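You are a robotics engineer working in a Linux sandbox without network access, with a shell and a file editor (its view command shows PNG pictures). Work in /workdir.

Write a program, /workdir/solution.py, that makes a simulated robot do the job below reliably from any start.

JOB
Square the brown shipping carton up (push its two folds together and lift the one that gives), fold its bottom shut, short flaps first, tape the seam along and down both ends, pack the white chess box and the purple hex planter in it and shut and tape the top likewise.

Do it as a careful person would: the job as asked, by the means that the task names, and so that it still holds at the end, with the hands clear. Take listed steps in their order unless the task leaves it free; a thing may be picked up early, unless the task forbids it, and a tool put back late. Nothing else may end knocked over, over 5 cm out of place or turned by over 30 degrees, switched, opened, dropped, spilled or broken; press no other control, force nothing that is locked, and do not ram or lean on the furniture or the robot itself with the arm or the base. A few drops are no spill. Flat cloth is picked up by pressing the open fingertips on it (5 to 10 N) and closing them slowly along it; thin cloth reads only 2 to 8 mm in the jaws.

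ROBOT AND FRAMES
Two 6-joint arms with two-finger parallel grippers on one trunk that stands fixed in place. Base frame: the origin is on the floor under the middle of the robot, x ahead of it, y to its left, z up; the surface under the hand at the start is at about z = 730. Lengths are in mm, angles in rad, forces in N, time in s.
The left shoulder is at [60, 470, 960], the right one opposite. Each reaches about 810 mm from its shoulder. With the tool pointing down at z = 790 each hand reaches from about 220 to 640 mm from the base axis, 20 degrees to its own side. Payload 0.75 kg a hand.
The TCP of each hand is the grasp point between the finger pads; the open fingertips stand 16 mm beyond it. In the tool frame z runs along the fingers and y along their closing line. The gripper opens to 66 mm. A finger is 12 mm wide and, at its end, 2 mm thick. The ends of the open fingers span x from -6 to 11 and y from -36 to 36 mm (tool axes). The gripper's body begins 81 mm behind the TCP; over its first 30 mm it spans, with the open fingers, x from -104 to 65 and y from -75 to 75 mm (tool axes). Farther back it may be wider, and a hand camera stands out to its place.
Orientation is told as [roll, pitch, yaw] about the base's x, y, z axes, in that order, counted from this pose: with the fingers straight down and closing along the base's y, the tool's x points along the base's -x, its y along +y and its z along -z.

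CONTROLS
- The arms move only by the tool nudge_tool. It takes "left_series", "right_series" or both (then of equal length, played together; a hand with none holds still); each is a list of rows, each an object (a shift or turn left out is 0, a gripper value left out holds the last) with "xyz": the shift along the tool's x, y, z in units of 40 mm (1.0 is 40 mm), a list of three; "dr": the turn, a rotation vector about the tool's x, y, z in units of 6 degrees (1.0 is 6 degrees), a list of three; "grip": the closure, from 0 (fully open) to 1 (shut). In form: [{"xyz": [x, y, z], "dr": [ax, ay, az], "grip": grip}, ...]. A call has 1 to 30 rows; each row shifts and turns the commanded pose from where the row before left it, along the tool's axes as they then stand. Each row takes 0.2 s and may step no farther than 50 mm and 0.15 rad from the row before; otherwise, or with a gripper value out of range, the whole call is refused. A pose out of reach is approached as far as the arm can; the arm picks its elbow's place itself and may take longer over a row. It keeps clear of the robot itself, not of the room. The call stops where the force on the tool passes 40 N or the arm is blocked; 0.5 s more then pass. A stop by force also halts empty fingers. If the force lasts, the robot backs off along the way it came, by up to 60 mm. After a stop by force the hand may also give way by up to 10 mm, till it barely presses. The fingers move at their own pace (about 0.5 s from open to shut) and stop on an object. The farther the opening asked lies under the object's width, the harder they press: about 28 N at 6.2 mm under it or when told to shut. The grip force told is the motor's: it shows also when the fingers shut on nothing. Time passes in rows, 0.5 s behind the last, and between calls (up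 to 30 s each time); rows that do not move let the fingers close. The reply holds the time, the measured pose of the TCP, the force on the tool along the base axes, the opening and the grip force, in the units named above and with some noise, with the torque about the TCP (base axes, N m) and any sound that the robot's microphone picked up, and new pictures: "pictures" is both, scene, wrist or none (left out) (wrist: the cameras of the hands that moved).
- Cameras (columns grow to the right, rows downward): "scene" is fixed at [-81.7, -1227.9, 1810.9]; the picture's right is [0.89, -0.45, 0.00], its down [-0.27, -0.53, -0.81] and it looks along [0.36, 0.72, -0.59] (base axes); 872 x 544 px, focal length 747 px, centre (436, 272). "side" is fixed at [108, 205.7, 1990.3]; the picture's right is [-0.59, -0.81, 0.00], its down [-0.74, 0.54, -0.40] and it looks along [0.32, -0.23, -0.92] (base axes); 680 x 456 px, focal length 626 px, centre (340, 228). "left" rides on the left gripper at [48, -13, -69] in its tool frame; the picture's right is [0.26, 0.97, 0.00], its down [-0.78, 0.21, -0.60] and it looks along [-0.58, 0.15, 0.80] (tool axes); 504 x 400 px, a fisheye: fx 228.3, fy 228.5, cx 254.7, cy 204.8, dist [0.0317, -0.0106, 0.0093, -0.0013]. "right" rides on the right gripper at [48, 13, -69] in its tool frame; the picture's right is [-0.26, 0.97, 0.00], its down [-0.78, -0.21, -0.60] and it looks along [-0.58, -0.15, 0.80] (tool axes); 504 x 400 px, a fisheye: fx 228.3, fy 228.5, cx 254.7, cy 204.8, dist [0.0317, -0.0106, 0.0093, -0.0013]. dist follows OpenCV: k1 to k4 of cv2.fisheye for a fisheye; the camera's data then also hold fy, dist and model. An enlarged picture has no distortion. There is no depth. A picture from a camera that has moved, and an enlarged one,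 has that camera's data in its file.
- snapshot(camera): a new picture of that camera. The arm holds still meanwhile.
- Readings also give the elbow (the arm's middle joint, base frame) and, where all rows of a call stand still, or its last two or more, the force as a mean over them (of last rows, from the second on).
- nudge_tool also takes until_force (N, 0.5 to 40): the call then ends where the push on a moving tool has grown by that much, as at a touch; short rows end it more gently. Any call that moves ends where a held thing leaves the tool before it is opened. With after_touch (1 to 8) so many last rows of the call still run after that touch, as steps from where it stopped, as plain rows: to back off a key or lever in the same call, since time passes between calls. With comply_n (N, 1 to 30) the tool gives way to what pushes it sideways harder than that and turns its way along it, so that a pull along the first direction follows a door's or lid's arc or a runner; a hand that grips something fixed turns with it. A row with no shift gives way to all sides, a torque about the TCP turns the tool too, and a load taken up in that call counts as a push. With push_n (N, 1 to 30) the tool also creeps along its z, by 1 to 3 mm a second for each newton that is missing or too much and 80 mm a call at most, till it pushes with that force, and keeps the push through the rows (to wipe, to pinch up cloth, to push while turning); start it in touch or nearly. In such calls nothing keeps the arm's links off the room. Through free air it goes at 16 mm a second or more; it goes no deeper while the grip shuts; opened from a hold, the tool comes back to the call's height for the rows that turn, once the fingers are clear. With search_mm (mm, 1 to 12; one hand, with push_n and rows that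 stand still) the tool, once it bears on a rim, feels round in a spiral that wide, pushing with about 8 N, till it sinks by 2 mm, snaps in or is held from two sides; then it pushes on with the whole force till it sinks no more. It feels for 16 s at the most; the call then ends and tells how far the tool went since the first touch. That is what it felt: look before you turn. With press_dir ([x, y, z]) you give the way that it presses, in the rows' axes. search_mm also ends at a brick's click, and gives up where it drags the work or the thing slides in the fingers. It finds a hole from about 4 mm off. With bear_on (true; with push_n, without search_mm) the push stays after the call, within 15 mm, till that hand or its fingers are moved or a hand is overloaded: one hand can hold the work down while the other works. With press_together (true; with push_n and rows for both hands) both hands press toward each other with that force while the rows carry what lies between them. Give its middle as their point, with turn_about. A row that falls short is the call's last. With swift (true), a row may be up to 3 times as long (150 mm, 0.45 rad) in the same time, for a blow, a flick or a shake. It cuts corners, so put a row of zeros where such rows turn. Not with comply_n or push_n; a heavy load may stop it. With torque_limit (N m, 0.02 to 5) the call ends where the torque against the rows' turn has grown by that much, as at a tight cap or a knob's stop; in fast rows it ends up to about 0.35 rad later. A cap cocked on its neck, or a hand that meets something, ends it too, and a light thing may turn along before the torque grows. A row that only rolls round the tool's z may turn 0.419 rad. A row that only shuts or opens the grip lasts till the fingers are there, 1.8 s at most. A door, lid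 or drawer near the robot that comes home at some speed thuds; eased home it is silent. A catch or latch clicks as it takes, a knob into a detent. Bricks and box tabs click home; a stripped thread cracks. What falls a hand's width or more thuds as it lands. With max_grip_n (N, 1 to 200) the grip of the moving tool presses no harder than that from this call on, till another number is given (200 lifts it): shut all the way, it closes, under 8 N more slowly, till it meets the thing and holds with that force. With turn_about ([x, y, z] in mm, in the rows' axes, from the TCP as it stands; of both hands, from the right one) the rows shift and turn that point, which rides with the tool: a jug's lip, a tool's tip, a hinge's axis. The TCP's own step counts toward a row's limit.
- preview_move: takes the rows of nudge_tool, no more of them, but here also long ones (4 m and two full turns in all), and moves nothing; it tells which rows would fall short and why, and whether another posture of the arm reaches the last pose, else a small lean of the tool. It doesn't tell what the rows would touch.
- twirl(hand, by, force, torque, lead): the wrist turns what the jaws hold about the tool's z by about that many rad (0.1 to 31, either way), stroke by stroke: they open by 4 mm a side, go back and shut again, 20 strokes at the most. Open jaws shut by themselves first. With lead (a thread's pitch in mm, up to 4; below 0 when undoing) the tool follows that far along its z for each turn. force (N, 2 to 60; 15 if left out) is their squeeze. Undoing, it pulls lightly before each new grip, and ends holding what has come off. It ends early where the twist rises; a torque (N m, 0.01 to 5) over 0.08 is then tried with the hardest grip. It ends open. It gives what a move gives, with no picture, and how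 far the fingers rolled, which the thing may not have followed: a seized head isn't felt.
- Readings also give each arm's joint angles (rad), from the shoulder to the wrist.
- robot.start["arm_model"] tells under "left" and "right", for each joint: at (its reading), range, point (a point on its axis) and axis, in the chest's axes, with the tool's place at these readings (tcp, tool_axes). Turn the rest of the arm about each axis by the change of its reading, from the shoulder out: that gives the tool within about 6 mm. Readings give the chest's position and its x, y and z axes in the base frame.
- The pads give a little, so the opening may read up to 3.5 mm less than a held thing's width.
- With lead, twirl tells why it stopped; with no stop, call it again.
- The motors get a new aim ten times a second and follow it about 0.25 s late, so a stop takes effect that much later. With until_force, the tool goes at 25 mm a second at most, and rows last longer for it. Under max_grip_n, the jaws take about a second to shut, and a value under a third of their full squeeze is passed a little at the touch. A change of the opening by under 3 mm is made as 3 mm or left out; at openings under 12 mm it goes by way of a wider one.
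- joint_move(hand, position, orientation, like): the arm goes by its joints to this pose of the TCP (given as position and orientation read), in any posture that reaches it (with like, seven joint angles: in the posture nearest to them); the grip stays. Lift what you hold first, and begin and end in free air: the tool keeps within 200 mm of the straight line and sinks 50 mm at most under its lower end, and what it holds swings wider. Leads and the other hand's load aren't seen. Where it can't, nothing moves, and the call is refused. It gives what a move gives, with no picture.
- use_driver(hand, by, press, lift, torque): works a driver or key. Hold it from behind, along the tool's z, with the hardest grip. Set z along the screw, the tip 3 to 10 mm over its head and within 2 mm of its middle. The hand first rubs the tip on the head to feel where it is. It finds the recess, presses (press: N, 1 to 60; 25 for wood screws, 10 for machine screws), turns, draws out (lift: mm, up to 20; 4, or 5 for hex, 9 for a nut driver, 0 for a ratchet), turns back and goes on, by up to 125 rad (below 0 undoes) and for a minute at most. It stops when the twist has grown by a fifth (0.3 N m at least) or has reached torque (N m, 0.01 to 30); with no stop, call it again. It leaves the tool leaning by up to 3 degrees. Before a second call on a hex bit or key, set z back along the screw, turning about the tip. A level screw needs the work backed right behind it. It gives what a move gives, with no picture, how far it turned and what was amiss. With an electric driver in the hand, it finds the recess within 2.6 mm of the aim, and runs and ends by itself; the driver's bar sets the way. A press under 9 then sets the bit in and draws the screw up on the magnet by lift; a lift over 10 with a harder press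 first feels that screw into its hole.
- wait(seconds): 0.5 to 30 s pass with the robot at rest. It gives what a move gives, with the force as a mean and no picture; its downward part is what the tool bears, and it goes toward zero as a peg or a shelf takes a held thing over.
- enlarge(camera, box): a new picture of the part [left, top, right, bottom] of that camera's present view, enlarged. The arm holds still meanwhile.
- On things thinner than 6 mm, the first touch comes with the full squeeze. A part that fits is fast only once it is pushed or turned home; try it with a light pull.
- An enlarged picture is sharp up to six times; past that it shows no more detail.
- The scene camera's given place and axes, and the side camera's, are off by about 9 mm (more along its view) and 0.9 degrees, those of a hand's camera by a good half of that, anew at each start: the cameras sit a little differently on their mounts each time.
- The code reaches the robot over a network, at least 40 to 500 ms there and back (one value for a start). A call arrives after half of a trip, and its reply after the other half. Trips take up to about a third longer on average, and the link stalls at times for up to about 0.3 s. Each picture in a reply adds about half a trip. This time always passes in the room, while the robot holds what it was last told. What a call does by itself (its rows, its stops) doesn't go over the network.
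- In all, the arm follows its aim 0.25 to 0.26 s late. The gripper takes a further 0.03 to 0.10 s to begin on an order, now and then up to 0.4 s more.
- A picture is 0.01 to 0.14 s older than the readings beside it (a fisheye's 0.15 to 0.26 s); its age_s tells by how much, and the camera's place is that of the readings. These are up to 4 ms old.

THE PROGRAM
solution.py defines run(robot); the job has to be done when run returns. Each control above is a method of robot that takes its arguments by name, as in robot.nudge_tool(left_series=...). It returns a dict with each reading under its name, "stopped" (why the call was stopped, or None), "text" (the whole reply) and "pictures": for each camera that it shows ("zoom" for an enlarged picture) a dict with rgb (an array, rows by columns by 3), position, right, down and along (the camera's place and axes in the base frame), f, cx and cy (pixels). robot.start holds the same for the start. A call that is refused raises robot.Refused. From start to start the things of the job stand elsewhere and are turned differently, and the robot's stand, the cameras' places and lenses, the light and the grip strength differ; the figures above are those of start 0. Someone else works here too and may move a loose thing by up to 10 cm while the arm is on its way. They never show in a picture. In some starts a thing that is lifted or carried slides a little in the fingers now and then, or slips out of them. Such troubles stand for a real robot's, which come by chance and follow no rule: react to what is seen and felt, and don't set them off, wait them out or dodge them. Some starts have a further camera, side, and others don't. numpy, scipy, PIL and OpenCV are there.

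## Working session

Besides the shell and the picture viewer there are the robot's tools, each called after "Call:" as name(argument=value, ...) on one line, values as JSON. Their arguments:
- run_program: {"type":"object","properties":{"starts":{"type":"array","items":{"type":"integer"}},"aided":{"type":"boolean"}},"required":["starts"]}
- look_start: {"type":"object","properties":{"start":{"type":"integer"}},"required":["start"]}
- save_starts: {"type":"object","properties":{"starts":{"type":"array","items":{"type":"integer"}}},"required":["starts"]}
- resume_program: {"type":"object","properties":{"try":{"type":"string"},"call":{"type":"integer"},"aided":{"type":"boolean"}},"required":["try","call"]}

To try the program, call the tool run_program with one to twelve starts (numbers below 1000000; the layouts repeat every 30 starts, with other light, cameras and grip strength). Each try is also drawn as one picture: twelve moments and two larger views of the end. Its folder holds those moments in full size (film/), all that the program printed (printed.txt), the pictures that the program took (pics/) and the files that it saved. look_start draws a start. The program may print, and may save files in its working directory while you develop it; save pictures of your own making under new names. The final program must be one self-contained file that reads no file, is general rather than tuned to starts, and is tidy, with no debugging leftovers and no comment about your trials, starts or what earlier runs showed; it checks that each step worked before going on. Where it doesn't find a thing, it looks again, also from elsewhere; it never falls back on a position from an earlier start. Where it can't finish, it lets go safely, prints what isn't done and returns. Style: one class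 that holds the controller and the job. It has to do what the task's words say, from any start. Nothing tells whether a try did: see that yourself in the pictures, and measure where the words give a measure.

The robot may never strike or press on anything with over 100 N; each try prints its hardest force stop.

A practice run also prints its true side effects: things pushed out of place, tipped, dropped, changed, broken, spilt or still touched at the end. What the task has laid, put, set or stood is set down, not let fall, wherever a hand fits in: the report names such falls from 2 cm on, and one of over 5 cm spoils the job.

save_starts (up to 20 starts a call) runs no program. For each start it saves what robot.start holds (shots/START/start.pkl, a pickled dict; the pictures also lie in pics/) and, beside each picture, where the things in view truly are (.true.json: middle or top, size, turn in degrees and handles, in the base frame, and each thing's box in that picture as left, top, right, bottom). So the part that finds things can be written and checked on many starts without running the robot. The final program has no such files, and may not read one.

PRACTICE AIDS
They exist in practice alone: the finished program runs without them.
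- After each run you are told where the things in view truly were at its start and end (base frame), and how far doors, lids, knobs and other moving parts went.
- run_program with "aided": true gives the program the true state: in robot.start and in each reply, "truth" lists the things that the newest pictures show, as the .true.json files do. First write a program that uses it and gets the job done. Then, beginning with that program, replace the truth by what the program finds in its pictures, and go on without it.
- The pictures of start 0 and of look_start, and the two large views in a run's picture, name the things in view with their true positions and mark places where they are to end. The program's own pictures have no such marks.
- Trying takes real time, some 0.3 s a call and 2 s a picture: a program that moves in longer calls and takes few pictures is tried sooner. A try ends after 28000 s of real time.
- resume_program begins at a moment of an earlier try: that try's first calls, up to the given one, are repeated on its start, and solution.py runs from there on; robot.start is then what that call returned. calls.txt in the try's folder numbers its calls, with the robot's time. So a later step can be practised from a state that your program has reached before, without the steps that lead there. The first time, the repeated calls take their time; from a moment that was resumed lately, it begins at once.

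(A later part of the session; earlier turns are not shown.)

```bash
cd /workdir; tools/s 096 39 'step3' 400 | grep -v '^  gun\|^-\?[0-9]* rol\|^touch' | head -120
```

```text
[143 241.2] ==== step3 (real 202)
[150 256.0] folded 0 w88 B[140 -0 0 -0] c(342,-150,853) |l p(420,207,875) lag(2,-2,-1) w0 |r p(273,-76,900) lag(-11,1,-9) w14
  carton 0.81/408 at(341,-147,850) az-42 w86 (88,0,0,0) err(-3,-1,-1) 1.0 true w88 B[77 -0 0 -0]
   flap 0 [(7, 43), (27, 78), (47, 138), (68, 154), (76, 170)]
  carton 0.81/407 at(341,-147,851) az-42 w86 (76,0,0,0) err(-3,-1,-1) 1.0 true w88 B[77 -0 0 -0] (5 fits)
[165 280.9] folded 1 w87 B[77 139 0 -0] c(339,-143,854) |l p(420,207,875) lag(2,-2,-1) w0 |r p(418,-210,902) lag(4,-4,-10) w15
  carton 0.82/355 at(340,-144,852) az-42 w88 (76,88,0,0) err(-2,-1,0) 1.3 true w87 B[77 73 0 -0]
   flap 1 [(5, 72), (27, 88), (47, 157), (71, 190), (82, 160)]
  carton 0.82/363 at(340,-144,852) az-42 w88 (76,82,0,0) err(-2,-1,0) 1.4 true w87 B[77 73 0 -0] (5 fits)
[177 301.1] folded 1 w88 B[77 156 0 -0] c(337,-148,851) |l p(420,207,875) lag(2,-2,-2) w0 |r p(418,-211,889) lag(3,0,3) w14
  carton 0.81/365 at(345,-151,851) az-42 w88 (76,88,0,0) err(-2,0,0) 0.9 true w87 B[77 88 0 -0]
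   flap 1 [(6, 86), (26, 120), (46, 172), (61, 152), (84, 205)]
  carton 0.83/390 at(345,-151,851) az-42 w88 (76,84,0,0) err(-2,0,0) 0.9 true w87 B[77 88 0 -0] (5 fits)
[189 324.0] folded 2 w92 B[90 90 89 -1] T[0 -0 -2 13] c(353,-131,851) |l p(420,207,875) lag(2,-2,-2) w0 |r p(309,-177,929) lag(-7,6,0) w65
  carton 0.89/298 at(355,-123,851) az-39 w89 (76,84,43,0) err(-2,-1,0) 0.9 true w89 B[87 88 44 -1] T[0 -0 -1 6]
   flap 2 [(5, -72), (43, 177), (44, 175), (66, 121), (70, 118)]
  carton 0.81/279 at(355,-123,852) az-39 w89 (76,84,70,0) err(-2,-1,0) 0.9 true w89 B[87 88 44 -1] T[0 -0 -1 6] (5 fits)
[202 347.4] folded 3 w88 B[90 90 44 90] T[0 -0 4 1] c(345,-137,851) |l p(420,207,875) lag(2,-2,-2) w0 |r p(386,-84,929) lag(-2,1,0) w65
  carton 0.86/415 at(343,-141,852) az-39 w88 (76,84,43,43) err(-4,-1,1) 0.7 true w88 B[88 88 44 46] T[0 -0 2 3]
   flap 3 [(9, 49), (37, 168), (44, 305), (59, 202), (91, 279)]
  carton 0.91/389 at(343,-140,852) az-39 w88 (76,84,43,91) err(-3,0,1) 0.4 true w88 B[88 88 44 46] T[0 -0 2 3] (5 fits)
[209 358.0] ==== folded (real 295)
  carton 0.89/381 at(345,-140,851) az-39 w88 (76,84,43,44) err(-2,0,0) 0.7 true w88 B[88 88 44 46] T[0 -0 2 3]
[223 380.4] held w88 B[90 90 89 90] T[0 -0 2 4] c(341,-141,851) |l p(293,-102,922) lag(9,-3,-2) w30 |r p(328,-470,1049) lag(2,0,1) w66
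  carton 0.93/297 at(345,-140,851) az-39 w88 (76,84,88,88) err(-1,-1,0) 1.4 true w88 B[90 91 89 90] T[0 -0 2 4]
  locate tape  True at(680,-546) err(2,1) 1
  locate tape  True at(680,-546) err(2,1) 1
[246 415.8] ==== gun (real 347)
  carton 0.65/41 at(347,-140,852) az-40 w88 (76,84,88,88) err(1,-2,1) 0.4 true w88 B[91 91 89 90] T[0 -0 2 4]
  carton 0.58/32 at(355,-138,852) az-35 w88 (76,84,88,88) err(9,0,0) 5.3 true w88 B[91 91 89 90] T[0 ? 2 4]
    heard: snap t=591.3
  carton 0.89/648 at(356,-139,854) az-38 w88 (76,84,88,88) err(-2,-1,3) -0.1 true w88 B[91 93 90 90]
   tape [1.1 1.1 1.1 1.2 1.2 1.2 1.2 1.2 1.2 1.2 1.2 1.2 1.2 1.2 1.2 0.9 0.9 0.9]
  locate tape  True at(689,-552) err(3,3) 0
[445 653.2] ==== step4 (real 654)
  carton 0.90/311 at(354,-140,853) az-38 w88 (90,90,90,90) err(-3,-2,2) 0.3 true w88 B[91 93 90 90] T[-1 1 -0 8]
[459 681.6] near w88 B[91 93 90 90] T[-1 1 -0 8] c(353,-141,851) |l p(301,-17,840) lag(0,1,1) w66 |r p(406,-263,839) lag(2,0,3) w66
[461 683.0] touch w88 B[91 93 90 90] T[-1 1 -0 8] c(353,-142,851) |l p(306,-29,840) lag(0,0,1) w66 |r p(406,-250,847) lag(-2,0,-5) w66
[463 684.5] squeezed w88 B[91 93 90 90] T[-1 1 -0 8] c(353,-138,854) |l p(305,-31,841) lag(0,2,1) w66 |r p(406,-243,852) lag(-3,-7,-11) w66
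[465 688.2] carried w88 B[91 93 90 90] T[-1 1 -0 8] c(377,-4,878) |l p(362,113,864) lag(6,7,2) w66 |r p(395,-117,878) lag(-3,-3,-11) w66
[467 690.5] rolled 45.0 w88 B[91 92 90 90] T[-1 1 -0 8] c(366,-2,925) |l p(365,114,905) lag(12,5,4) w66 |r p(388,-115,935) lag(6,-5,-8) w66
[469 693.7] rolled 0.0 w88 B[91 92 90 90] T[-1 1 -0 8] c(360,-1,877) |l p(376,114,857) lag(7,3,7) w66 |r p(376,-111,897) lag(7,-6,-8) w66
[471 697.1] rolled -45.0 w88 B[90 91 90 90] T[-1 1 -0 8] c(366,-4,883) |l p(390,113,875) lag(-2,6,4) w66 |r p(373,-111,915) lag(-3,-7,-19) w66
[473 699.3] rolled -90.0 w88 B[90 91 90 90] T[-1 1 -0 8] c(373,1,810) |l p(396,116,828) lag(-4,3,-4) w66 |r p(357,-108,833) lag(11,-10,-10) w66
[475 701.1] down w88 B[90 91 90 90] T[-1 1 -0 8] c(374,-1,785) |l p(396,113,806) lag(-4,6,-9) w66 |r p(357,-110,804) lag(11,-8,-6) w66
[478 704.8] clear w88 B[90 90 90 90] T[-1 1 -0 8] c(374,-2,782) |l p(394,207,860) lag(-2,1,3) w66 |r p(372,-210,869) lag(-4,2,-6) w66
  carton 0.90/304 at(377,1,781) az-129 w88 (90,90,90,90) err(-1,1,-2) 0.0 true w88 B[90 90 90 90] T[-1 1 -0 8]
[485 722.1] ==== step5 (real 713)
  locate chess True at(512,198) err(-2,0) -0
  locate chess True at(512,197) err(-2,0) -0
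[496 741.5] lifted chess(239,-18,65) yaw39 tilt1 tcp(207,4,84) lag(1,2,9) w51 c(0,1) w88 B[90 90 90 90] T[-1 1 -0 8]
  carton 0.46/39 at(376,3,782) az-127 w88 (90,90,90,90) err(-2,3,-1) 1.6 true w88 B[90 90 90 90] T[-1 1 -0 8]
held 0.8125 26 [ 0.19  0.7  -3.3   0.44  0.41 -0.4 ]
[504 753.0] above chess(3,-7,231) yaw-88 tilt17 tcp(3,24,262) lag(-2,-1,0) w51 c(-1,3) w88 B[90 90 90 90] T[-1 1 -0 8]
[509 758.5] in chess(1,7,118) yaw90 tilt15 tcp(1,38,147) lag(-3,1,1) w51 c(1,-7) w88 B[90 90 90 90] T[-1 1 -0 7]
[512 761.6] low chess(0,6,54) yaw-90 tilt16 tcp(-1,38,85) lag(-1,-3,1) w51 c(1,-3) w88 B[90 90 90 90] T[-1 1 -0 7]
[514 763.0] down chess(0,6,44) yaw-90 tilt16 tcp(-1,38,74) lag(0,-4,0) w51 c(1,-2) w88 B[90 90 90 90] T[-1 1 -0 7]
[516 764.6] open chess(1,9,23) yaw-90 tilt0 tcp(-1,37,73) lag(-1,-4,1) w66 c(1,-1) w88 B[90 90 90 90] T[-1 1 -0 7]
[518 766.8] left chess(1,9,23) yaw-90 tilt0 tcp(0,36,201) lag(-2,-3,3) w66 c(1,-1) w88 B[90 90 90 90] T[-1 1 -0 7]
  carton 0.51/79 at(374,5,782) az-127 w88 (90,90,90,90) err(-2,1,-1) 0.7 true w88 B[90 90 90 90] T[-1 1 -0 7]
packed 0.8545454545454545 47 [-3.08  2.82 -0.44 -0.34]
[521 771.3] ==== chess box (real 755)
  locate plant True at(292,196) err(-2,-1) 3
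  locate plant True at(292,197) err(-2,0) 1
[534 788.6] lifted plant(104,-183,72) yaw42 tilt1 tcp(107,-185,95) lag(0,1,-3) w54 c(1,2) w88 B[90 90 90 90] T[-1 1 -0 7]
  carton 0.66/64 at(375,6,781) az-127 w88 (90,90,90,90) err(-1,1,-1) 0.6 true w88 B[90 90 90 90] T[-1 1 -0 7]
held 0.9444444444444444 34 [ 1.18  0.29  0.74 -0.6   1.43  0.7 ]
[540 798.7] above plant(2,31,239) yaw-60 tilt1 tcp(1,25,262) lag(0,-1,0) w54 c(0,1) w88 B[90 90 90 90] T[-1 1 -0 7]
[545 804.3] in plant(4,36,125) yaw-60 tilt1 tcp(3,30,148) lag(-2,1,0) w54 c(0,1) w88 B[90 90 90 90] T[-1 1 -0 7]
[548 807.1] low plant(2,40,72) yaw-60 tilt1 tcp(1,35,96) lag(0,-4,1) w54 c(0,1) w88 B[90 90 90 90] T[-1 1 -0 7]
[550 808.5] down plant(2,41,63) yaw-60 tilt1 tcp(1,35,85) lag(0,-4,0) w54 c(0,1) w88 B[90 90 90 90] T[-1 1 -0 7]
[552 810.6] open plant(2,41,63) yaw-61 tilt0 tcp(1,35,85) lag(0,-4,0) w66 c(0,1) w88 B[90 90 90 90] T[-1 1 -0 7]
[554 812.8] left plant(2,41,63) yaw-61 tilt0 tcp(2,34,208) lag(-1,-3,6) w66 c(0,1) w88 B[90 90 90 90] T[-1 1 -0 7]
  carton 0.73/78 at(375,4,781) az-128 w88 (90,90,90,90) err(0,0,-2) -0.2 true w88 B[90 90 90 90] T[-1 1 -0 7]
packed 0.9666666666666667 29 [-0.46 -0.52  2.99  0.26]
[557 820.8] ==== planter (real 796)
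  carton 0.82/270 at(373,3,782) az-127 w87 (90,90,90,90) err(-2,-1,-1) 0.1 true w88 B[90 90 90 90] T[-1 1 -0 7]
[564 838.6] ==== step6 (real 805)
[569 849.1] pinched w88 B[90 90 90 90] T[-1 0 -0 7] c(371,3,783) |l p(326,470,1047) lag(4,0,3) w66 |r p(308,-80,851) lag(0,-2,1) w2
[571 854.3] dragged w88 B[90 90 90 90] T[-1 -1 -0 7] c(338,-153,785) |l p(326,470,1047) lag(4,0,3) w66 |r p(419,-224,855) lag(0,0,0) w2
  carton 0.84/276 at(342,-151,781) az-41 w88 (90,90,90,90) err(-2,0,-1) 1.1 true w88 B[90 90 90 90] T[-1 -0 -0 7]
[580 865.8] ==== step7 (real 824)
    STOP t=878.5 stopped in row 18 (right hand): the force on the tool passed its limit at 47 N (the readings are from after th
[590 881.8] folded 0 w88 B[90 90 90 90] T[1 -0 -0 7] c(370,-170,783) |l p(325,470,1047) lag(0,0,0) w66 |r p(261,-65,915) lag(1,0,0) w60
  carton 0.84/252 at(373,-168,781) az-44 w90 (90,90,90,90)(88,0,0,0) err(-2,0,-2) 0.5 true w88 B[90 90 90 90] T[1 -0 -0 7]
   flap 0 [(2, 172), (27, 91), (45, 118), (63, 119), (90, 113)]
  carton 0.83/252 at(373,-168,781) az-44 w90 (90,90,90,90)(90,0,0,0) err(-2,0,-2) 0.5 true w88 B[90 90 90 90] T[1 -0 -0 7] (5 fits)
    STOP t=902.8 stopped in row 18 (right hand): the force on the tool passed its limit at 52 N (the readings are from after th
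[605 906.1] folded 0 w88 B[90 90 90 90] T[1 -0 -0 7] c(398,-193,783) |l p(325,470,1047) lag(0,0,0) w66 |r p(293,-77,907) lag(0,0,0) w61
  carton 0.70/215 at(402,-190,780) az-47 w89 (90,90,90,90)(88,0,0,0) err(0,1,-2) 0.8 true w88 B[90 90 90 90] T[1 -0 -0 7]
   flap 0 [(2, 69), (28, -27), (45, 0), (68, 4), (87, 8)]
  carton 0.69/215 at(402,-189,780) az-47 w89 (90,90,90,90)(87,0,0,0) err(0,1,-2) 0.8 true w88 B[90 90 90 90] T[1 -0 -0 7] (5 fits)
[617 921.7] pinched w88 B[90 90 90 90] c(398,-193,783) |l p(325,470,1047) lag(0,0,-1) w66 |r p(350,-240,853) lag(0,0,2) w2
[619 925.1] dragged w88 B[90 90 90 90] c(335,-155,783) |l p(325,470,1047) lag(0,0,-1) w66 |r p(291,-205,855) lag(1,1,3) w2
  carton 0.89/305 at(338,-153,781) az-42 w88 (90,90,90,90) err(-2,-1,-1) 0.8 true w88 B[90 90 90 90] T[1 -0 -0 6]
    STOP t=950.4 stopped in row 15 (right hand): the force on the tool passed its limit at 47 N (the readings are from after th
[637 953.7] folded 0 w88 B[90 90 90 90] T[1 -0 -0 6] c(355,-171,783) |l p(325,470,1047) lag(0,0,0) w66 |r p(246,-68,923) lag(0,0,0) w59
  carton 0.73/238 at(359,-167,781) az-44 w89 (90,90,90,90)(88,0,0,0) err(-1,0,-2) 0.8 true w88 B[90 90 90 90] T[1 -0 -0 6]
   flap 0 [(2, 147), (29, 73), (44, 73), (63, 75), (94, 67)]
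  carton 0.73/241 at(359,-167,781) az-44 w89 (90,90,90,90)(94,0,0,0) err(-1,0,-2) 0.8 true w88 B[90 90 90 90] T[1 -0 -0 6] (5 fits)
    STOP t=975.4 stopped in row 15 (right hand): the force on the tool passed its limit at 47 N (the readings are from after th
[654 978.7] folded 0 w88 B[90 90 90 90] T[1 -0 -0 6] c(376,-187,783) |l p(325,470,1047) lag(0,0,0) w66 |r p(272,-77,922) lag(0,0,0) w60
  carton 0.82/255 at(379,-184,780) az-46 w89 (90,90,90,90)(88,0,0,0) err(-1,0,-2) 0.2 true w88 B[90 90 90 90] T[1 -0 -0 6]
   flap 0 [(1, 172), (29, 116), (43, 124), (65, 123), (89, 111)]
  carton 0.83/255 at(379,-184,780) az-46 w89 (90,90,90,90)(89,0,0,0) err(-1,0,-2) 0.2 true w88 B[90 90 90 90] T[1 -0 -0 6] (5 fits)
[666 994.3] pinched w88 B[90 90 90 90] c(376,-188,783) |l p(325,470,1047) lag(0,0,0) w66 |r p(327,-235,852) lag(1,0,3) w2
[668 996.5] dragged w88 B[90 90 90 90] c(336,-157,784) |l p(325,470,1047) lag(0,0,0) w66 |r p(292,-207,855) lag(0,3,3) w2
  carton 0.81/269 at(341,-153,782) az-42 w89 (90,90,90,90) err(-1,0,-1) 1.3 true w88 B[90 90 90 90] T[1 -0 -0 6]
    STOP t=1021.7 stopped in row 15 (right hand): the force on the tool passed its limit at 45 N (the readings are from after th
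[684 1025.2] folded 0 w88 B[90 90 90 90] T[1 -0 -0 6] c(356,-171,783) |l p(325,470,1047) lag(0,0,0) w66 |r p(248,-65,921) lag(0,0,0) w59
  carton 0.87/264 at(358,-169,781) az-44 w89 (90,90,90,90)(88,0,0,0) err(-2,0,-2) 0.6 true w88 B[90 90 90 90] T[1 -0 -0 6]
   flap 0 [(2, 195), (23, 128), (43, 141), (66, 148), (88, 157)]
  carton 0.88/265 at(358,-169,781) az-44 w89 (90,90,90,90)(88,0,0,0) err(-2,0,-2) 0.6 true w88 B[90 90 90 90] T[1 -0 -0 6] (5 fits)
Traceback (most recent call last):
  File "solution.py", line 1977, in run
    step()
    ~~~~^^
  File "solution.py", line 1741, in seal
    self.fold_flaps()
    ~~~~~~~~~~~~~~~^^
```

```bash
cd /workdir; tools/s 096 33 '==== gun' 110
```

```text
[236 404.1] ==== gun (real 346)
  gun 0.75/76 p(-83,-28,21) tilt51 err(0,-2,-2) rot(0,-1,1) lag(0,-4,2)
  gun 0.71/70 p(-84,-26,21) tilt51 err(2,1,-2) rot(1,-1,-1) lag(1,-3,-1)
  carton 0.73/31 at(362,-135,852) az-39 w87 (96,93,88,88) err(8,1,1) 3.6 true w87 B[90 90 89 90]
touch rol(-127,15,-51) err(1,1,-4) lag(3,-2,9) tr(-5,1,-4) F0.3 g-57 c(5,-6) B[90 90 89 90] t51 R0
-157 rol(-124,15,-50) err(0,3,-5) lag(0,-5,5) tr(-5,-2,-1) F2.7 g-57 c(5,-6) B[90 90 89 90] t51 R0
-157 rol(-124,14,-46) err(1,3,-2) lag(0,-3,-1) tr(-3,-4,-2) F2.7 g-56 c(5,-6) B[90 90 89 90] t51 R1
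-157 rol(-124,14,-44) err(2,2,-2) lag(-1,-1,-2) tr(-3,-4,-3) F2.8 g-56 c(5,-6) B[90 90 89 90] t51 R1
-142 rol(-124,10,-34) err(2,4,-1) lag(0,-1,1) tr(-1,-5,-2) F2.7 g-55 c(5,-6) B[90 90 89 90] t51 R2
-125 rol(-124,9,-17) err(2,2,-3) lag(-1,1,1) tr(-1,-4,-1) F3.1 g-54 c(5,-6) B[90 90 89 90] t51 R3
  gun 0.65/65 p(-85,-26,21) tilt51 err(2,2,-2) rot(2,0,-1) lag(2,1,6)
  carton 0.76/33 at(362,-135,852) az-39 w87 (96,93,88,88) err(8,1,1) 3.7 true w87 B[90 90 89 90]
touch rol(-107,10,12) err(-1,3,-2) lag(1,-1,0) tr(-1,9,3) g9 c(5,-6) B[90 90 89 90] t51 R0
-103 rol(-112,7,8) err(-3,4,-1) lag(8,2,3) tr(4,10,3) F0.5 g10 c(5,-6) B[90 90 89 90] t51 R1
-103 rol(-116,7,6) err(-2,3,-1) lag(10,4,5) tr(10,12,3) F0.7 g11 c(5,-6) B[90 90 89 90] t51 R1
-103 rol(-116,7,6) err(0,2,-1) lag(9,3,5) tr(16,14,3) F1.1 g11 c(5,-6) B[90 90 89 90] t51 R1
-86 rol(-113,8,7) err(-5,3,-1) lag(11,0,3) tr(22,14,3) F2.8 g16 c(5,-6) B[90 90 89 90] t50 R1
-82 rol(-50,-8,14) err(-2,5,-3) lag(-24,-6,1) tr(8,10,3) g10 c(5,-6) B[91 93 89 90] t44 R2
  gun 0.65/60 p(-85,-26,22) tilt45 err(2,3,-2) rot(2,-1,-2) lag(0,2,4)
  carton 0.74/32 at(360,-136,852) az-40 w87 (96,93,88,88) err(6,1,1) 2.6 true w87 B[91 93 89 90]
touch rol(-109,7,12) err(-1,3,-2) lag(-2,-1,-1) tr(1,9,4) g9 c(4,-5) B[91 93 89 90] t45 R0
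-108 rol(-121,1,0) err(0,3,-1) lag(9,7,10) tr(7,13,4) F0.7 g10 c(4,-5) B[91 93 89 90] t45 R1
-108 rol(-120,-2,1) err(-1,4,-2) lag(9,8,11) tr(12,18,4) F0.9 g11 c(4,-5) B[91 93 89 90] t45 R1
-108 rol(-120,2,0) err(1,3,-1) lag(7,4,11) tr(16,19,4) F1.4 g12 c(4,-5) B[91 93 89 90] t45 R1
  gun 0.66/62 p(-86,-26,22) tilt45 err(1,2,-3) rot(0,-1,-1) lag(-1,2,4)
  carton 0.74/32 at(360,-136,852) az-41 w87 (96,93,88,88) err(5,1,1) 2.1 true w87 B[91 93 89 90]
touch rol(-103,14,12) err(-2,4,0) lag(-2,-2,-2) tr(1,9,4) g9 c(3,-4) B[91 93 89 90] t45 R0
-103 rol(-104,14,12) err(-2,4,-2) lag(0,-3,-1) tr(1,7,4) g9 c(3,-4) B[91 93 89 90] t45 R0
-103 rol(-104,15,12) err(-1,3,-1) lag(-1,-3,-2) tr(0,5,4) g9 c(3,-4) B[91 93 89 90] t45 R0
-100 rol(-104,15,12) err(-1,3,-2) lag(1,-3,-1) tr(1,3,4) g9 c(3,-4) B[91 93 89 90] t44 R0
-98 rol(-102,15,12) err(-2,3,-1) lag(3,-2,-1) tr(3,2,4) g9 c(3,-4) B[91 93 89 90] t45 R0
-96 rol(-102,11,12) err(0,1,-2) lag(2,3,-1) tr(4,4,4) g10 c(3,-4) B[91 93 89 90] t44 R0
-95 rol(-100,6,12) err(-2,4,-1) lag(4,6,-1) tr(7,7,4) g10 c(3,-4) B[91 93 89 90] t45 R0
-86 rol(-85,10,12) err(-1,1,-1) lag(-3,1,-1) tr(5,8,4) g10 c(3,-4) B[91 93 89 90] t43 R0
-82 rol(-84,12,12) err(0,2,-2) lag(-1,-1,-1) tr(5,7,4) g10 c(3,-4) B[91 93 89 90] t43 R1
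-80 rol(-82,13,13) err(-2,2,-3) lag(1,1,0) tr(5,8,4) g9 c(3,-4) B[91 93 89 90] t43 R1
-78 rol(-82,13,13) err(-1,2,-1) lag(2,-1,-1) tr(6,7,4) g10 c(3,-4) B[91 94 89 90] t43 R1
-78 rol(-80,14,13) err(-1,2,-1) lag(1,-1,-1) tr(7,7,4) g10 c(3,-4) B[91 94 89 90] t42 R1
-68 rol(-68,12,13) err(-2,2,-3) lag(-1,0,0) tr(6,7,4) g10 c(3,-4) B[91 94 89 90] t42 R1
-65 rol(-64,11,13) err(-3,2,-2) lag(-2,1,-1) tr(5,8,4) g9 c(3,-4) B[91 94 89 90] t42 R2
-63 rol(-62,11,13) err(-2,2,-2) lag(-2,2,-1) tr(4,9,4) g9 c(3,-4) B[91 94 89 90] t42 R2
-61 rol(-63,10,13) err(-1,1,-3) lag(0,3,0) tr(5,10,4) g10 c(3,-4) B[91 94 89 90] t42 R2
-60 rol(-61,11,13) err(-2,0,-3) lag(-1,3,0) tr(4,12,4) g9 c(3,-4) B[91 94 89 90] t42 R2
-50 rol(-51,9,13) err(-1,4,-3) lag(-1,2,0) tr(3,14,4) g9 c(3,-4) B[91 94 89 90] t43 R2
-48 rol(-46,14,13) err(-2,1,-3) lag(-2,-1,-1) tr(2,13,4) g9 c(3,-4) B[91 94 89 90] t42 R3
-46 rol(-46,10,13) err(-2,4,-2) lag(-1,0,-1) tr(2,13,4) g9 c(3,-4) B[91 94 89 90] t43 R3
-44 rol(-45,10,13) err(-2,3,-2) lag(0,0,-1) tr(1,13,4) g9 c(3,-4) B[91 94 89 90] t42 R3
-42 rol(-46,10,13) err(0,3,-3) lag(1,1,0) tr(2,14,4) g9 c(3,-4) B[91 94 89 90] t42 R3
-33 rol(-35,12,13) err(-1,3,-3) lag(0,-1,0) tr(2,13,4) g9 c(3,-4) B[91 94 89 90] t43 R3
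-30 rol(-33,16,13) err(-1,2,-2) lag(0,-6,-1) tr(2,10,4) g9 c(3,-4) B[91 94 89 90] t42 R3
-28 rol(-31,16,13) err(-1,1,-2) lag(2,-4,-1) tr(3,7,4) g9 c(3,-4) B[91 94 89 90] t42 R3
-26 rol(-28,15,13) err(0,1,-3) lag(-1,-2,0) tr(2,6,4) g9 c(3,-4) B[91 94 89 90] t42 R4
-25 rol(-25,11,13) err(-1,1,-3) lag(-2,1,0) tr(1,7,4) g9 c(3,-4) B[91 94 89 90] t42 R4
-16 rol(-17,10,13) err(-1,1,-3) lag(0,2,0) tr(1,8,4) g9 c(3,-4) B[91 94 89 90] t43 R4
-12 rol(-14,11,13) err(-1,1,-4) lag(0,1,1) tr(1,9,4) g9 c(3,-4) B[91 94 89 90] t43 R4
-10 rol(-15,11,13) err(0,1,-3) lag(1,1,0) tr(1,9,4) g9 c(3,-4) B[91 94 89 90] t43 R5
-8 rol(-13,11,13) err(1,1,-3) lag(1,2,1) tr(2,10,4) g9 c(3,-4) B[91 94 89 90] t43 R5
-8 rol(-7,6,13) err(-1,5,-3) lag(-2,2,0) tr(1,12,4) g8 c(3,-4) B[91 95 89 90] t43 R5
2 rol(1,12,13) err(-2,3,-3) lag(1,-4,0) tr(1,9,4) g9 c(2,-4) B[91 95 89 90] t42 R5
5 rol(3,12,13) err(-1,3,-3) lag(1,-2,0) tr(2,7,4) g9 c(2,-4) B[91 95 89 90] t42 R6
7 rol(9,12,13) err(-2,3,-3) lag(-2,-2,0) tr(1,6,4) g8 c(2,-4) B[91 95 89 90] t42 R6
9 rol(8,12,13) err(-1,3,-3) lag(0,-2,0) tr(1,5,4) g9 c(2,-4) B[91 95 89 90] t42 R6
10 rol(12,9,13) err(-1,2,-3) lag(-3,1,0) tr(-1,5,4) g8 c(2,-4) B[91 95 89 90] t42 R6
20 rol(18,8,13) err(-3,3,-4) lag(2,1,0) tr(0,5,4) g8 c(2,-4) B[91 95 89 90] t42 R6
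22 rol(22,9,13) err(-3,3,-3) lag(1,1,0) tr(1,6,4) g8 c(2,-4) B[91 95 89 90] t42 R6
24 rol(25,9,13) err(-2,2,-4) lag(0,1,1) tr(1,6,4) g8 c(2,-4) B[91 95 89 90] t42 R7
26 rol(26,9,13) err(0,2,-3) lag(-1,1,0) tr(0,7,4) g9 c(2,-4) B[91 95 89 90] t42 R7
28 rol(31,9,13) err(-2,2,-3) lag(-3,0,0) tr(-2,7,4) g8 c(2,-4) B[91 95 89 90] t42 R7
37 rol(34,10,13) err(-1,3,-4) lag(2,-1,0) tr(-1,6,4) g9 c(2,-4) B[91 95 89 90] t42 R7
40 rol(42,9,13) err(-5,4,-6) lag(0,-1,2) tr(-1,6,4) g8 c(2,-4) B[91 95 89 90] t42 R8
42 rol(49,2,13) err(-6,7,-6) lag(-3,2,3) tr(-3,7,4) g8 c(2,-4) B[91 95 89 90] t42 R8
44 rol(50,1,13) err(-7,7,-7) lag(-1,2,4) tr(-4,8,4) g7 c(2,-5) B[91 94 89 90] t42 R8
45 rol(52,3,13) err(-2,6,-5) lag(-5,3,3) tr(-7,10,4) g7 c(2,-6) B[91 94 89 90] t42 R8
54 rol(54,5,13) err(-6,4,-6) lag(3,-2,2) tr(-5,9,4) g8 c(2,-4) B[91 94 89 90] t41 R8
58 rol(57,3,13) err(-6,7,-6) lag(5,-1,3) tr(-2,9,4) g8 c(2,-4) B[91 94 89 90] t41 R9
60 rol(65,8,13) err(-10,5,-7) lag(0,0,3) tr(-2,8,4) g7 c(2,-4) B[91 94 89 90] t41 R9
62 rol(71,2,14) err(-8,7,-8) lag(-5,2,4) tr(-5,10,4) g7 c(2,-6) B[91 94 89 90] t40 R9
62 rol(73,3,13) err(-8,6,-8) lag(-5,2,5) tr(-8,11,4) g7 c(2,-6) B[91 94 89 90] t40 R10
72 rol(77,4,13) err(-8,7,-8) lag(2,-1,5) tr(-7,11,4) g7 c(2,-4) B[91 94 89 90] t41 R10
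75 rol(80,4,13) err(-8,7,-8) lag(2,-1,5) tr(-6,10,4) g7 c(2,-4) B[91 94 89 90] t41 R10
77 rol(84,3,13) err(-8,8,-8) lag(0,-1,5) tr(-6,10,4) g7 c(2,-4) B[91 94 89 90] t41 R10
79 rol(86,3,14) err(-7,5,-8) lag(1,-1,5) tr(-5,9,4) g7 c(2,-4) B[91 94 89 90] t40 R10
80 rol(89,5,13) err(-8,6,-7) lag(-4,1,3) tr(-8,10,4) g6 c(2,-4) B[91 94 89 90] t41 R10
90 rol(94,4,14) err(-9,6,-9) lag(2,-1,5) tr(-7,9,4) g7 c(2,-4) B[91 94 89 90] t40 R11
92 rol(97,4,13) err(-9,7,-9) lag(3,-1,5) tr(-5,8,4) g7 c(2,-4) B[91 94 89 90] t40 R11
94 rol(101,2,13) err(-9,6,-9) lag(1,0,5) tr(-4,8,4) g7 c(2,-4) B[91 94 89 90] t40 R11
95 rol(105,-2,14) err(-10,9,-10) lag(-3,3,5) tr(-6,10,4) g7 c(2,-5) B[91 94 89 90] t40 R11
95 rol(117,-8,6) err(-10,6,-10) lag(-14,10,13) tr(-14,16,4) F-0.3 g5 c(2,-5) B[91 94 89 90] t40 R11
    heard: snap t=644.4
  gun 0.66/58 p(-86,-28,24) tilt40 err(1,-2,-3) rot(0,0,0) lag(1,2,4)
touch rol(-103,-2,12) err(-1,2,-1) lag(-1,-1,-1) tr(4,9,4) g8 c(1,-3) B[91 92 89 90] t40 R0
-103 rol(-104,-2,12) err(-3,3,-2) lag(0,-4,-1) tr(4,7,4) g8 c(1,-2) B[91 92 89 90] t39 R1
-103 rol(-104,-1,12) err(-2,1,-2) lag(1,-1,0) tr(5,6,4) g9 c(2,-3) B[91 92 89 90] t40 R1
-86 rol(-105,-3,11) err(-1,1,-1) lag(14,4,0) tr(13,8,4) g12 c(2,-3) B[91 92 89 90] t41 R1
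-82 rol(-72,-11,13) err(-2,2,-1) lag(-8,0,-2) tr(8,8,4) g10 c(2,-3) B[91 92 89 90] t39 R2
-68 rol(-66,-9,13) err(2,4,-1) lag(-2,-2,-1) tr(7,7,4) g10 c(2,-3) B[90 92 89 90] t38 R3
-50 rol(-54,-6,13) err(1,2,-1) lag(1,-2,-3) tr(7,6,4) g10 c(2,-3) B[90 92 89 90] t37 R3
-48 rol(-50,-8,14) err(2,3,-1) lag(-1,-2,-2) tr(6,5,4) g10 c(2,-3) B[90 92 89 90] t36 R4
-33 rol(-34,-6,13) err(0,3,0) lag(-1,-1,-2) tr(6,4,4) g9 c(2,-3) B[90 92 89 90] t36 R4
-30 rol(-31,-9,13) err(1,5,-1) lag(-1,-1,-2) tr(5,4,4) g10 c(2,-3) B[90 92 89 90] t36 R4
-28 rol(-31,-9,13) err(1,6,-1) lag(0,0,-3) tr(5,4,4) g10 c(2,-3) B[90 92 89 90] t36 R5
-16 rol(-17,-9,13) err(0,6,-1) lag(-1,0,-2) tr(4,3,4) g9 c(1,-3) B[90 91 89 90] t36 R5
-12 rol(-15,-7,13) err(0,3,-1) lag(1,2,-2) tr(5,4,4) g9 c(1,-5) B[90 91 89 90] t36 R5
-10 rol(-11,-7,13) err(0,2,-1) lag(-1,2,-2) tr(4,5,4) g9 c(1,-5) B[90 91 89 90] t36 R6
2 rol(0,-8,13) err(1,4,0) lag(-1,1,-3) tr(3,6,4) g9 c(2,-5) B[90 91 89 90] t36 R6
5 rol(5,-8,13) err(-1,4,-1) lag(-1,1,-3) tr(3,7,4) g8 c(2,-5) B[90 91 89 90] t36 R6
7 rol(4,-7,13) err(-1,3,-1) lag(2,1,-2) tr(4,7,4) g9 c(2,-5) B[90 91 89 90] t36 R6
9 rol(7,-7,13) err(1,3,-1) lag(-1,1,-2) tr(4,8,4) g9 c(2,-5) B[90 91 89 90] t36 R7
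20 rol(18,-8,13) err(0,5,-1) lag(0,-3,-2) tr(4,6,4) g9 c(1,-5) B[90 91 89 90] t36 R7
22 rol(20,-7,13) err(0,4,-1) lag(1,-1,-2) tr(4,5,4) g9 c(1,-5) B[90 90 89 90] t35 R7
```

```bash
cd /workdir; tools/s 096 38 '==== folded' 62
```

```text
[212 383.9] ==== folded (real 313)
  carton 0.75/320 at(342,-133,853) az-39 w89 (78,93,40,43) err(-4,0,2) -0.2 true w89 B[86 87 36 45] T[0 -0 2 3]
[224 404.8] held w89 B[92 93 89 91] T[0 -0 2 5] c(351,-132,851) |l p(292,-95,921) lag(7,-3,1) w30 |r p(328,-473,1050) lag(2,3,0) w66
  carton 0.92/294 at(346,-130,852) az-38 w89 (78,93,88,88) err(-1,0,0) 0.4 true w89 B[94 96 89 91] T[0 -0 2 5]
  locate tape  True at(683,-606) err(2,1) 1
  locate tape  True at(683,-605) err(2,2) 0
  gun 0.81/70 p(-81,-27,25) tilt52 err(3,5,1) rot(0,0,-1) lag(5,-1,18)
[246 448.3] ==== gun (real 372)
  gun 0.79/68 p(-81,-27,24) tilt53 err(1,4,-3) rot(0,-1,-1) lag(2,0,0)
  gun 0.75/64 p(-81,-27,24) tilt53 err(2,5,-3) rot(0,-1,-1) lag(1,-2,-2)
  carton 0.58/45 at(348,-131,852) az-39 w89 (78,93,88,88) err(1,-1,1) 0.0 true w89 B[94 96 89 91] T[0 -0 1 6]
touch rol(-123,-4,-43) err(0,3,-4) lag(5,1,0) tr(-6,-3,3) F0.7 g-57 c(-1,1) B[94 96 89 91] t53 R0
-157 rol(-122,-4,-42) err(-1,3,-6) lag(4,1,-4) tr(-7,-2,0) F3.4 g-56 c(-1,1) B[94 96 89 91] t53 R1
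-157 rol(-122,-3,-43) err(-1,2,-4) lag(5,1,-1) tr(-8,-2,0) F3.7 g-56 c(-1,1) B[94 96 89 91] t53 R1
-157 rol(-122,-3,-42) err(-1,2,-4) lag(6,1,-2) tr(-10,-1,-1) F3.7 g-56 c(-1,1) B[94 96 89 91] t53 R1
-142 rol(-123,-2,-29) err(0,2,-4) lag(6,-1,0) tr(-10,-2,-1) F3.2 g-55 c(-1,1) B[94 96 89 91] t53 R2
-125 rol(-122,-2,-10) err(0,2,-5) lag(5,-1,-1) tr(-10,-2,-2) F2.9 g-56 c(-1,1) B[94 96 89 91] t53 R3
  gun 0.61/54 p(-82,-27,24) tilt53 err(4,3,-1) rot(0,0,-1) lag(1,3,6)
  carton 0.58/43 at(348,-131,852) az-39 w89 (78,93,88,88) err(1,-1,1) 0.1 true w89 B[94 96 89 91] T[0 ? 1 6]
touch rol(-96,1,13) err(-5,1,-3) lag(-1,-2,-1) tr(4,10,3) g10 c(-1,1) B[94 96 89 91] t53 R0
-103 rol(-96,-3,11) err(-5,4,-2) lag(-1,-1,0) tr(3,10,3) g10 c(-1,1) B[95 98 91 91] t53 R1
-103 rol(-96,-3,11) err(-6,4,-2) lag(-1,-1,1) tr(3,9,3) g10 c(-1,1) B[95 98 91 91] t53 R1
-86 rol(-82,0,11) err(-4,2,-3) lag(1,-3,1) tr(3,8,3) g10 c(-1,1) B[96 99 91 91] t53 R2
-68 rol(-63,-2,11) err(-4,1,-2) lag(0,0,1) tr(3,7,3) g10 c(-1,1) B[96 99 91 91] t53 R3
-50 rol(-45,-2,11) err(-4,2,-2) lag(0,0,1) tr(3,7,3) g10 c(-1,1) B[96 99 91 91] t53 R4
-33 rol(-26,-3,11) err(-3,2,-3) lag(-3,0,1) tr(2,8,3) g10 c(-1,1) B[96 99 91 91] t53 R5
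-16 rol(-9,-3,11) err(-5,3,-3) lag(-1,0,1) tr(1,7,3) g9 c(-1,1) B[96 99 91 91] t53 R6
2 rol(8,-18,12) err(-5,2,-3) lag(0,-1,3) tr(2,7,3) g9 c(-1,17) B[96 98 91 91] t53 R6
5 rol(9,-18,12) err(-4,2,-3) lag(0,-1,2) tr(1,6,3) g10 c(-1,17) B[95 98 91 91] t53 R6
7 rol(12,-18,12) err(-5,3,-2) lag(0,-2,2) tr(2,5,3) g9 c(-1,17) B[95 98 91 91] t53 R6
9 rol(16,-23,12) err(-4,4,-3) lag(-3,2,2) tr(0,6,3) g9 c(-1,17) B[95 98 91 91] t53 R6
10 rol(19,-22,12) err(-5,2,-3) lag(-3,2,3) tr(-2,7,3) g9 c(-1,17) B[95 98 91 91] t52 R6
20 rol(23,-20,12) err(-4,1,-2) lag(1,0,2) tr(-1,7,3) g9 c(-1,17) B[95 98 91 91] t52 R6
22 rol(26,-18,12) err(-5,1,-3) lag(2,0,3) tr(0,7,3) g9 c(-1,17) B[95 98 91 91] t52 R6
24 rol(31,-18,12) err(-5,1,-3) lag(-1,0,3) tr(0,7,3) g9 c(-1,17) B[95 98 91 91] t52 R6
26 rol(32,-18,12) err(-3,0,-2) lag(-2,0,2) tr(-2,7,3) g9 c(-1,17) B[95 98 91 91] t52 R6
28 rol(36,-18,12) err(-4,0,-3) lag(-3,1,3) tr(-4,7,3) g8 c(-1,17) B[95 97 91 91] t52 R6
    heard: snap t=569.5
  gun 0.60/52 p(-82,-27,25) tilt52 err(4,5,-1) rot(1,0,-2) lag(2,4,4)
touch rol(-106,-15,12) err(-3,3,-2) lag(2,0,1) tr(1,11,2) g10 c(0,15) B[95 97 91 91] t52 R0
-108 rol(-110,-19,7) err(-4,1,-3) lag(7,6,8) tr(5,14,2) g10 c(0,15) B[95 97 91 91] t52 R0
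-108 rol(-111,-17,7) err(-5,2,-4) lag(8,3,8) tr(10,16,2) g10 c(0,15) B[95 97 91 91] t52 R0
-108 rol(-111,-15,7) err(-4,1,-2) lag(7,2,7) tr(14,18,2) g11 c(0,15) B[95 97 91 91] t52 R0
-105 rol(-110,-13,7) err(-5,1,-3) lag(6,1,7) tr(18,18,2) g12 c(0,15) B[95 97 91 91] t52 R0
-103 rol(-110,-14,8) err(-4,5,-2) lag(6,-4,5) tr(21,15,2) g14 c(0,15) B[94 97 91 91] t52 R0
-101 rol(-110,-12,7) err(-6,2,-3) lag(4,-1,7) tr(23,13,2) g17 c(0,15) B[94 97 91 91] t51 R0
-100 rol(-109,-16,7) err(-6,3,-2) lag(10,2,6) tr(26,11,2) g17 c(4,14) B[94 97 91 91] t51 R0
-90 rol(-37,-10,12) err(-4,3,-3) lag(-31,-2,3) tr(8,9,2) g8 c(6,12) B[94 97 91 91] t51 R1
  gun 0.57/47 p(-81,-27,24) tilt52 err(3,3,-5) rot(0,-1,-1) lag(1,3,5)
touch rol(-104,6,13) err(-4,3,-3) lag(-1,-6,1) tr(7,17,3) g9 c(7,11) B[94 96 90 91] t52 R0
-103 rol(-106,9,10) err(-3,1,-2) lag(-1,-7,3) tr(6,12,3) g9 c(7,11) B[94 96 90 91] t52 R1
-103 rol(-106,9,10) err(-3,1,-3) lag(-1,-6,4) tr(6,8,3) g9 c(7,11) B[94 96 90 91] t52 R1
-103 rol(-113,0,5) err(-4,3,-3) lag(5,2,9) tr(9,10,3) F0.4 g10 c(7,11) B[94 96 90 91] t52 R1
-86 rol(-113,0,6) err(-4,3,-2) lag(16,3,7) tr(19,11,3) F2.6 g14 c(7,11) B[94 96 90 91] t53 R1
-82 rol(-54,-6,12) err(-5,3,-4) lag(-20,-4,3) tr(7,9,3) g8 c(7,11) B[94 96 90 91] t50 R2
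  gun 0.59/49 p(-82,-27,25) tilt50 err(4,4,-2) rot(0,0,-1) lag(1,3,5)
touch rol(-106,-17,12) err(-3,3,-2) lag(-1,0,1) tr(5,9,4) g9 c(7,11) B[94 96 90 91] t50 R0
-103 rol(-110,-22,8) err(-4,2,-3) lag(3,6,6) tr(7,13,4) g10 c(7,11) B[94 96 90 91] t50 R0
-103 rol(-111,-19,7) err(-3,2,-2) lag(4,4,7) tr(10,16,4) g10 c(7,11) B[94 96 90 91] t50 R0
-103 rol(-110,-16,7) err(-4,1,-3) lag(4,2,7) tr(12,17,4) g10 c(7,11) B[94 96 90 91] t50 R0
-100 rol(-109,-15,8) err(-5,1,-3) lag(4,1,6) tr(15,18,4) g11 c(7,11) B[94 96 90 91] t50 R0
-98 rol(-111,-18,7) err(-3,4,-3) lag(5,1,7) tr(17,18,4) g13 c(7,11) B[93 96 90 91] t50 R0
```

```bash
cd /workdir; tools/s 096 39 '==== gun' 50;  tools/s 096 31 '==== step7' 32
```

```text
[246 415.8] ==== gun (real 347)
  gun 0.77/75 p(-86,-26,25) tilt53 err(1,2,2) rot(1,0,-1) lag(1,-3,5)
  gun 0.72/71 p(-86,-26,24) tilt53 err(2,2,1) rot(1,0,-1) lag(0,-2,0)
  carton 0.65/41 at(347,-140,852) az-40 w88 (76,84,88,88) err(1,-2,1) 0.4 true w88 B[91 91 89 90] T[0 -0 2 4]
touch rol(-123,-2,-43) err(1,2,-3) lag(4,1,-1) tr(-6,-3,6) F0.2 g-57 c(0,2) B[91 91 89 90] t53 R0
-157 rol(-123,1,-43) err(1,0,-4) lag(2,-2,-5) tr(-6,-4,4) F3.0 g-56 c(0,2) B[91 91 89 90] t53 R1
-157 rol(-122,0,-42) err(0,2,-4) lag(4,0,-2) tr(-7,-4,2) F3.2 g-56 c(0,2) B[91 91 89 90] t52 R1
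-157 rol(-122,1,-42) err(0,0,-4) lag(4,0,-2) tr(-8,-4,1) F3.2 g-56 c(0,2) B[91 91 89 90] t52 R1
-142 rol(-122,2,-28) err(0,-1,-4) lag(4,0,-1) tr(-8,-4,0) F3.0 g-56 c(0,2) B[91 91 89 90] t52 R2
-125 rol(-122,-1,-11) err(1,3,-4) lag(4,-1,-1) tr(-8,-4,0) F2.9 g-56 c(0,2) B[91 91 89 90] t52 R3
  gun 0.75/75 p(-87,-26,25) tilt52 err(3,2,-1) rot(0,-1,-1) lag(0,2,8)
  carton 0.58/32 at(355,-138,852) az-35 w88 (76,84,88,88) err(9,0,0) 5.3 true w88 B[91 91 89 90] T[0 ? 2 4]
touch rol(-100,2,13) err(-4,1,-1) lag(1,-2,-2) tr(3,9,7) g10 c(0,2) B[91 91 89 90] t52 R0
-103 rol(-98,0,12) err(-4,-1,-1) lag(0,2,-2) tr(3,10,7) g10 c(0,2) B[91 92 90 90] t53 R1
-103 rol(-100,0,12) err(-3,-1,-2) lag(-1,1,-1) tr(3,10,7) g10 c(0,2) B[91 93 90 90] t53 R1
-86 rol(-80,4,12) err(-4,-1,-2) lag(-1,-3,-1) tr(2,9,7) g10 c(0,2) B[92 94 90 91] t52 R2
-68 rol(-66,-1,12) err(-2,2,-2) lag(-1,-1,-1) tr(2,8,7) g10 c(0,2) B[92 95 90 91] t53 R3
-50 rol(-47,3,12) err(-4,-2,-3) lag(0,-1,0) tr(2,7,7) g10 c(0,2) B[92 95 90 91] t53 R4
-33 rol(-32,-2,12) err(-2,1,-2) lag(0,0,-1) tr(2,8,7) g10 c(0,2) B[92 95 90 91] t53 R5
-16 rol(-12,-3,12) err(-3,1,-2) lag(0,0,-1) tr(2,8,7) g10 c(0,2) B[92 95 90 91] t53 R6
2 rol(6,-11,12) err(-2,2,-2) lag(-2,0,0) tr(1,7,7) g10 c(0,9) B[92 94 90 90] t53 R7
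20 rol(23,-7,12) err(-3,-2,-2) lag(-1,-2,0) tr(0,6,7) g9 c(0,10) B[92 94 90 90] t53 R8
37 rol(40,-10,12) err(-4,-1,-2) lag(0,-1,-1) tr(0,5,7) g9 c(0,11) B[92 94 90 90] t53 R9
54 rol(60,-11,12) err(-2,-2,-2) lag(-3,0,0) tr(-1,5,7) g9 c(0,11) B[92 94 90 90] t53 R10
72 rol(75,-12,12) err(-3,-1,-2) lag(0,0,-1) tr(-1,5,7) g9 c(0,11) B[92 94 90 90] t53 R11
90 rol(93,-13,12) err(-3,0,-2) lag(-1,0,0) tr(-2,5,7) g9 c(0,11) B[92 94 90 90] t53 R12
  gun 0.72/53 p(-87,-27,25) tilt53 err(3,4,0) rot(-1,-1,-1) lag(-2,1,-1)
touch rol(126,-25,-16) err(-4,2,3) lag(-4,-1,5) tr(7,-3,-1) F-0.2 g63 c(0,18) B[92 ? 90 90] t53 R0
119 rol(123,-22,-14) err(-4,0,2) lag(1,-3,0) tr(6,-4,-1) F-2.2 g62 c(0,18) B[92 ? 90 90] t53 R0
119 rol(124,-24,-15) err(-5,1,3) lag(2,-1,-1) tr(5,-5,-2) F-2.6 g60 c(0,18) B[92 ? 90 90] t53 R0
122 rol(122,-22,-14) err(-3,0,1) lag(0,-2,-1) tr(5,-6,-3) F-2.9 g60 c(0,18) B[92 ? 90 90] t53 R0
124 rol(123,-24,-15) err(-4,1,2) lag(0,-1,-2) tr(5,-7,-4) F-3.3 g59 c(0,18) B[92 ? 90 90] t53 R0
126 rol(123,-24,-18) err(-4,0,3) lag(2,-2,-3) tr(5,-8,-6) F-3.8 g58 c(0,18) B[92 ? 90 90] t53 R0
127 rol(121,-25,-18) err(-5,1,3) lag(7,0,-2) tr(3,-8,-7) F-3.4 g58 c(-5,19) B[92 ? 90 90] t53 R0
139 rol(120,-25,-31) err(-4,1,3) lag(7,0,0) tr(1,-7,-6) F-2.1 g57 c(-5,19) B[92 ? 90 90] t53 R0
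142 rol(119,-24,-35) err(-4,0,0) lag(7,0,3) tr(0,-7,-4) F-2.5 g58 c(-5,19) B[92 ? 90 90] t53 R0
144 rol(119,-24,-37) err(-4,0,1) lag(8,0,2) tr(0,-7,-3) F-3.1 g58 c(-5,19) B[92 ? 90 90] t53 R0
146 rol(119,-24,-37) err(-4,0,1) lag(8,0,0) tr(-1,-7,-3) F-3.6 g58 c(-5,19) B[92 ? 90 90] t53 R0
147 rol(120,-24,-37) err(-5,0,1) lag(8,0,-1) tr(-1,-7,-3) F-4.2 g58 c(-5,19) B[92 ? 90 90] t53 R0
  gun 0.74/51 p(-88,-28,25) tilt53 err(2,4,1) rot(0,-1,-1) lag(-1,0,1)
touch rol(134,-22,-2) err(-4,0,3) lag(-7,-1,-4) tr(10,-3,6) F-0.2 g57 c(-5,18) B[92 ? 90 90] t53 R0
114 rol(115,-19,7) err(-4,3,3) lag(12,-5,-13) tr(2,-6,-2) F-0.2 g59 c(-5,18) B[92 ? 90 90] t53 R0
114 rol(113,-20,6) err(-5,1,3) lag(14,-3,-11) tr(-4,-7,-8) F-1.0 g59 c(-5,18) B[92 ? 90 90] t53 R0
114 rol(113,-22,5) err(-3,0,2) lag(11,-2,-6) tr(-6,-8,-12) F-2.1 g60 c(-5,18) B[92 ? 90 90] t53 R0
  gun 0.71/52 p(-87,-28,25) tilt53 err(2,3,0) rot(0,-1,-1) lag(-1,-1,1)
touch rol(130,-14,-16) err(-5,1,3) lag(-3,0,6) tr(6,-3,-2) F-0.1 g59 c(-5,17) B[92 ? 90 90] t53 R0
119 rol(120,-10,-9) err(-3,0,2) lag(7,-4,-1) tr(2,-5,-3) F-1.5 g60 c(-5,17) B[92 ? 90 90] t53 R1
119 rol(120,-12,-9) err(-4,0,2) lag(8,-1,-1) tr(0,-6,-3) F-2.2 g60 c(-5,17) B[92 ? 90 90] t53 R1
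139 rol(120,-14,-26) err(-4,2,2) lag(8,-1,-5) tr(-1,-6,-6) F-2.5 g59 c(-5,17) B[92 ? 90 90] t53 R2
156 rol(120,-14,-46) err(-4,1,2) lag(8,0,-1) tr(-2,-6,-7) F-2.5 g59 c(-6,17) B[92 ? 90 90] t53 R3
[548 987.3] ==== step7 (real 896)
[555 1003.9] folded 0 w88 B[90 90 90 90] T[141 0 0 -0] c(347,-149,783) |l p(325,473,1051) lag(5,-3,-1) w66 |r p(274,-78,831) lag(-9,1,-9) w15
  carton 0.94/294 at(344,-148,781) az-42 w88 (90,90,90,90)(88,0,0,0) err(0,1,-2) 0.2 true w88 B[90 90 90 90] T[78 0 0 -0]
   flap 0 [(9, 165), (25, 189), (45, 230), (75, 249), (76, 249)]
  carton 0.96/307 at(345,-149,781) az-42 w88 (90,90,90,90)(76,0,0,0) err(0,1,-2) 0.3 true w88 B[90 90 90 90] T[78 0 0 -0] (5 fits)
[567 1030.5] folded 1 w88 B[90 90 90 90] T[78 156 0 -0] c(346,-148,783) |l p(325,473,1051) lag(5,-3,-1) w66 |r p(424,-212,823) lag(1,-3,-1) w14
  carton 0.90/308 at(349,-153,781) az-43 w89 (90,90,90,90)(75,88,0,0) err(0,0,-1) 0.0 true w88 B[90 90 90 90] T[78 88 0 -0]
   flap 1 [(10, 134), (28, 153), (45, 196), (65, 195), (85, 238)]
  carton 0.90/319 at(349,-153,781) az-43 w89 (90,90,90,90)(75,85,0,0) err(0,0,-1) 0.0 true w88 B[90 90 90 90] T[78 88 0 -0] (5 fits)
[582 1060.2] folded 3 w87 B[90 90 90 90] T[89 89 0 81] c(363,-137,782) |l p(325,473,1051) lag(5,-3,-1) w66 |r p(319,-191,866) lag(1,-1,-7) w64
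  carton 0.95/275 at(365,-132,781) az-43 w87 (90,90,90,90)(75,85,0,43) err(0,1,-2) -0.0 true w87 B[90 90 90 90] T[89 89 0 40]
   flap 3 [(12, 79), (39, 221), (40, 221), (65, 173), (75, 150)]
  carton 0.87/252 at(366,-132,781) az-43 w87 (90,90,90,90)(75,85,0,75) err(0,1,-2) -0.1 true w87 B[90 90 90 90] T[89 89 0 40] (5 fits)
[596 1086.8] folded 2 w87 B[90 90 90 90] T[89 89 69 40] c(358,-146,782) |l p(325,473,1051) lag(5,-3,-1) w66 |r p(405,-100,874) lag(-3,-2,-15) w65
  carton 0.83/282 at(351,-156,782) az-41 w87 (90,90,90,90)(75,85,43,39) err(-1,0,0) 0.1 true w87 B[90 90 90 90] T[88 89 34 40]
   flap 2 [(5, 98), (34, 274), (41, 160), (68, 110), (93, 217)]
  carton 0.89/312 at(352,-157,782) az-41 w87 (90,90,90,90)(75,85,93,39) err(0,0,0) 0.1 true w87 B[90 90 90 90] T[88 89 34 40] (5 fits)
[603 1099.1] ==== folded (real 977)
  carton 0.98/345 at(351,-156,782) az-40 w87 (90,90,90,90)(75,85,34,39) err(-1,0,-1) 0.3 true w87 B[90 90 90 90] T[88 89 34 40]
[617 1127.4] held w87 B[90 90 90 90] T[88 89 34 65] c(362,-140,789) |l p(301,-120,862) lag(9,1,-12) w39 |r p(328,-470,1048) lag(3,0,2) w66
aceback (most recent call last):
  File "solution.py", line 1977, in run
    step()
    ~~~~^^
  File "solution.py", line 1748, in seal
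    self.see_standing("right")
    ~~~~~~~~~~~~~~~~~^^^^^^^^^
  File "solution.py", line 1343, in see_standing
    views = self.see_carton(hand, [Z + 0.7 * turn(Z, bearing) @ near for bearing in (-40, 50)], 290, angle=2)
  File "solution.py", line 1181, in see_carton
    raise Unfinished("the carton isn't as expected")
RuntimeError: the carton isn't as expected
```

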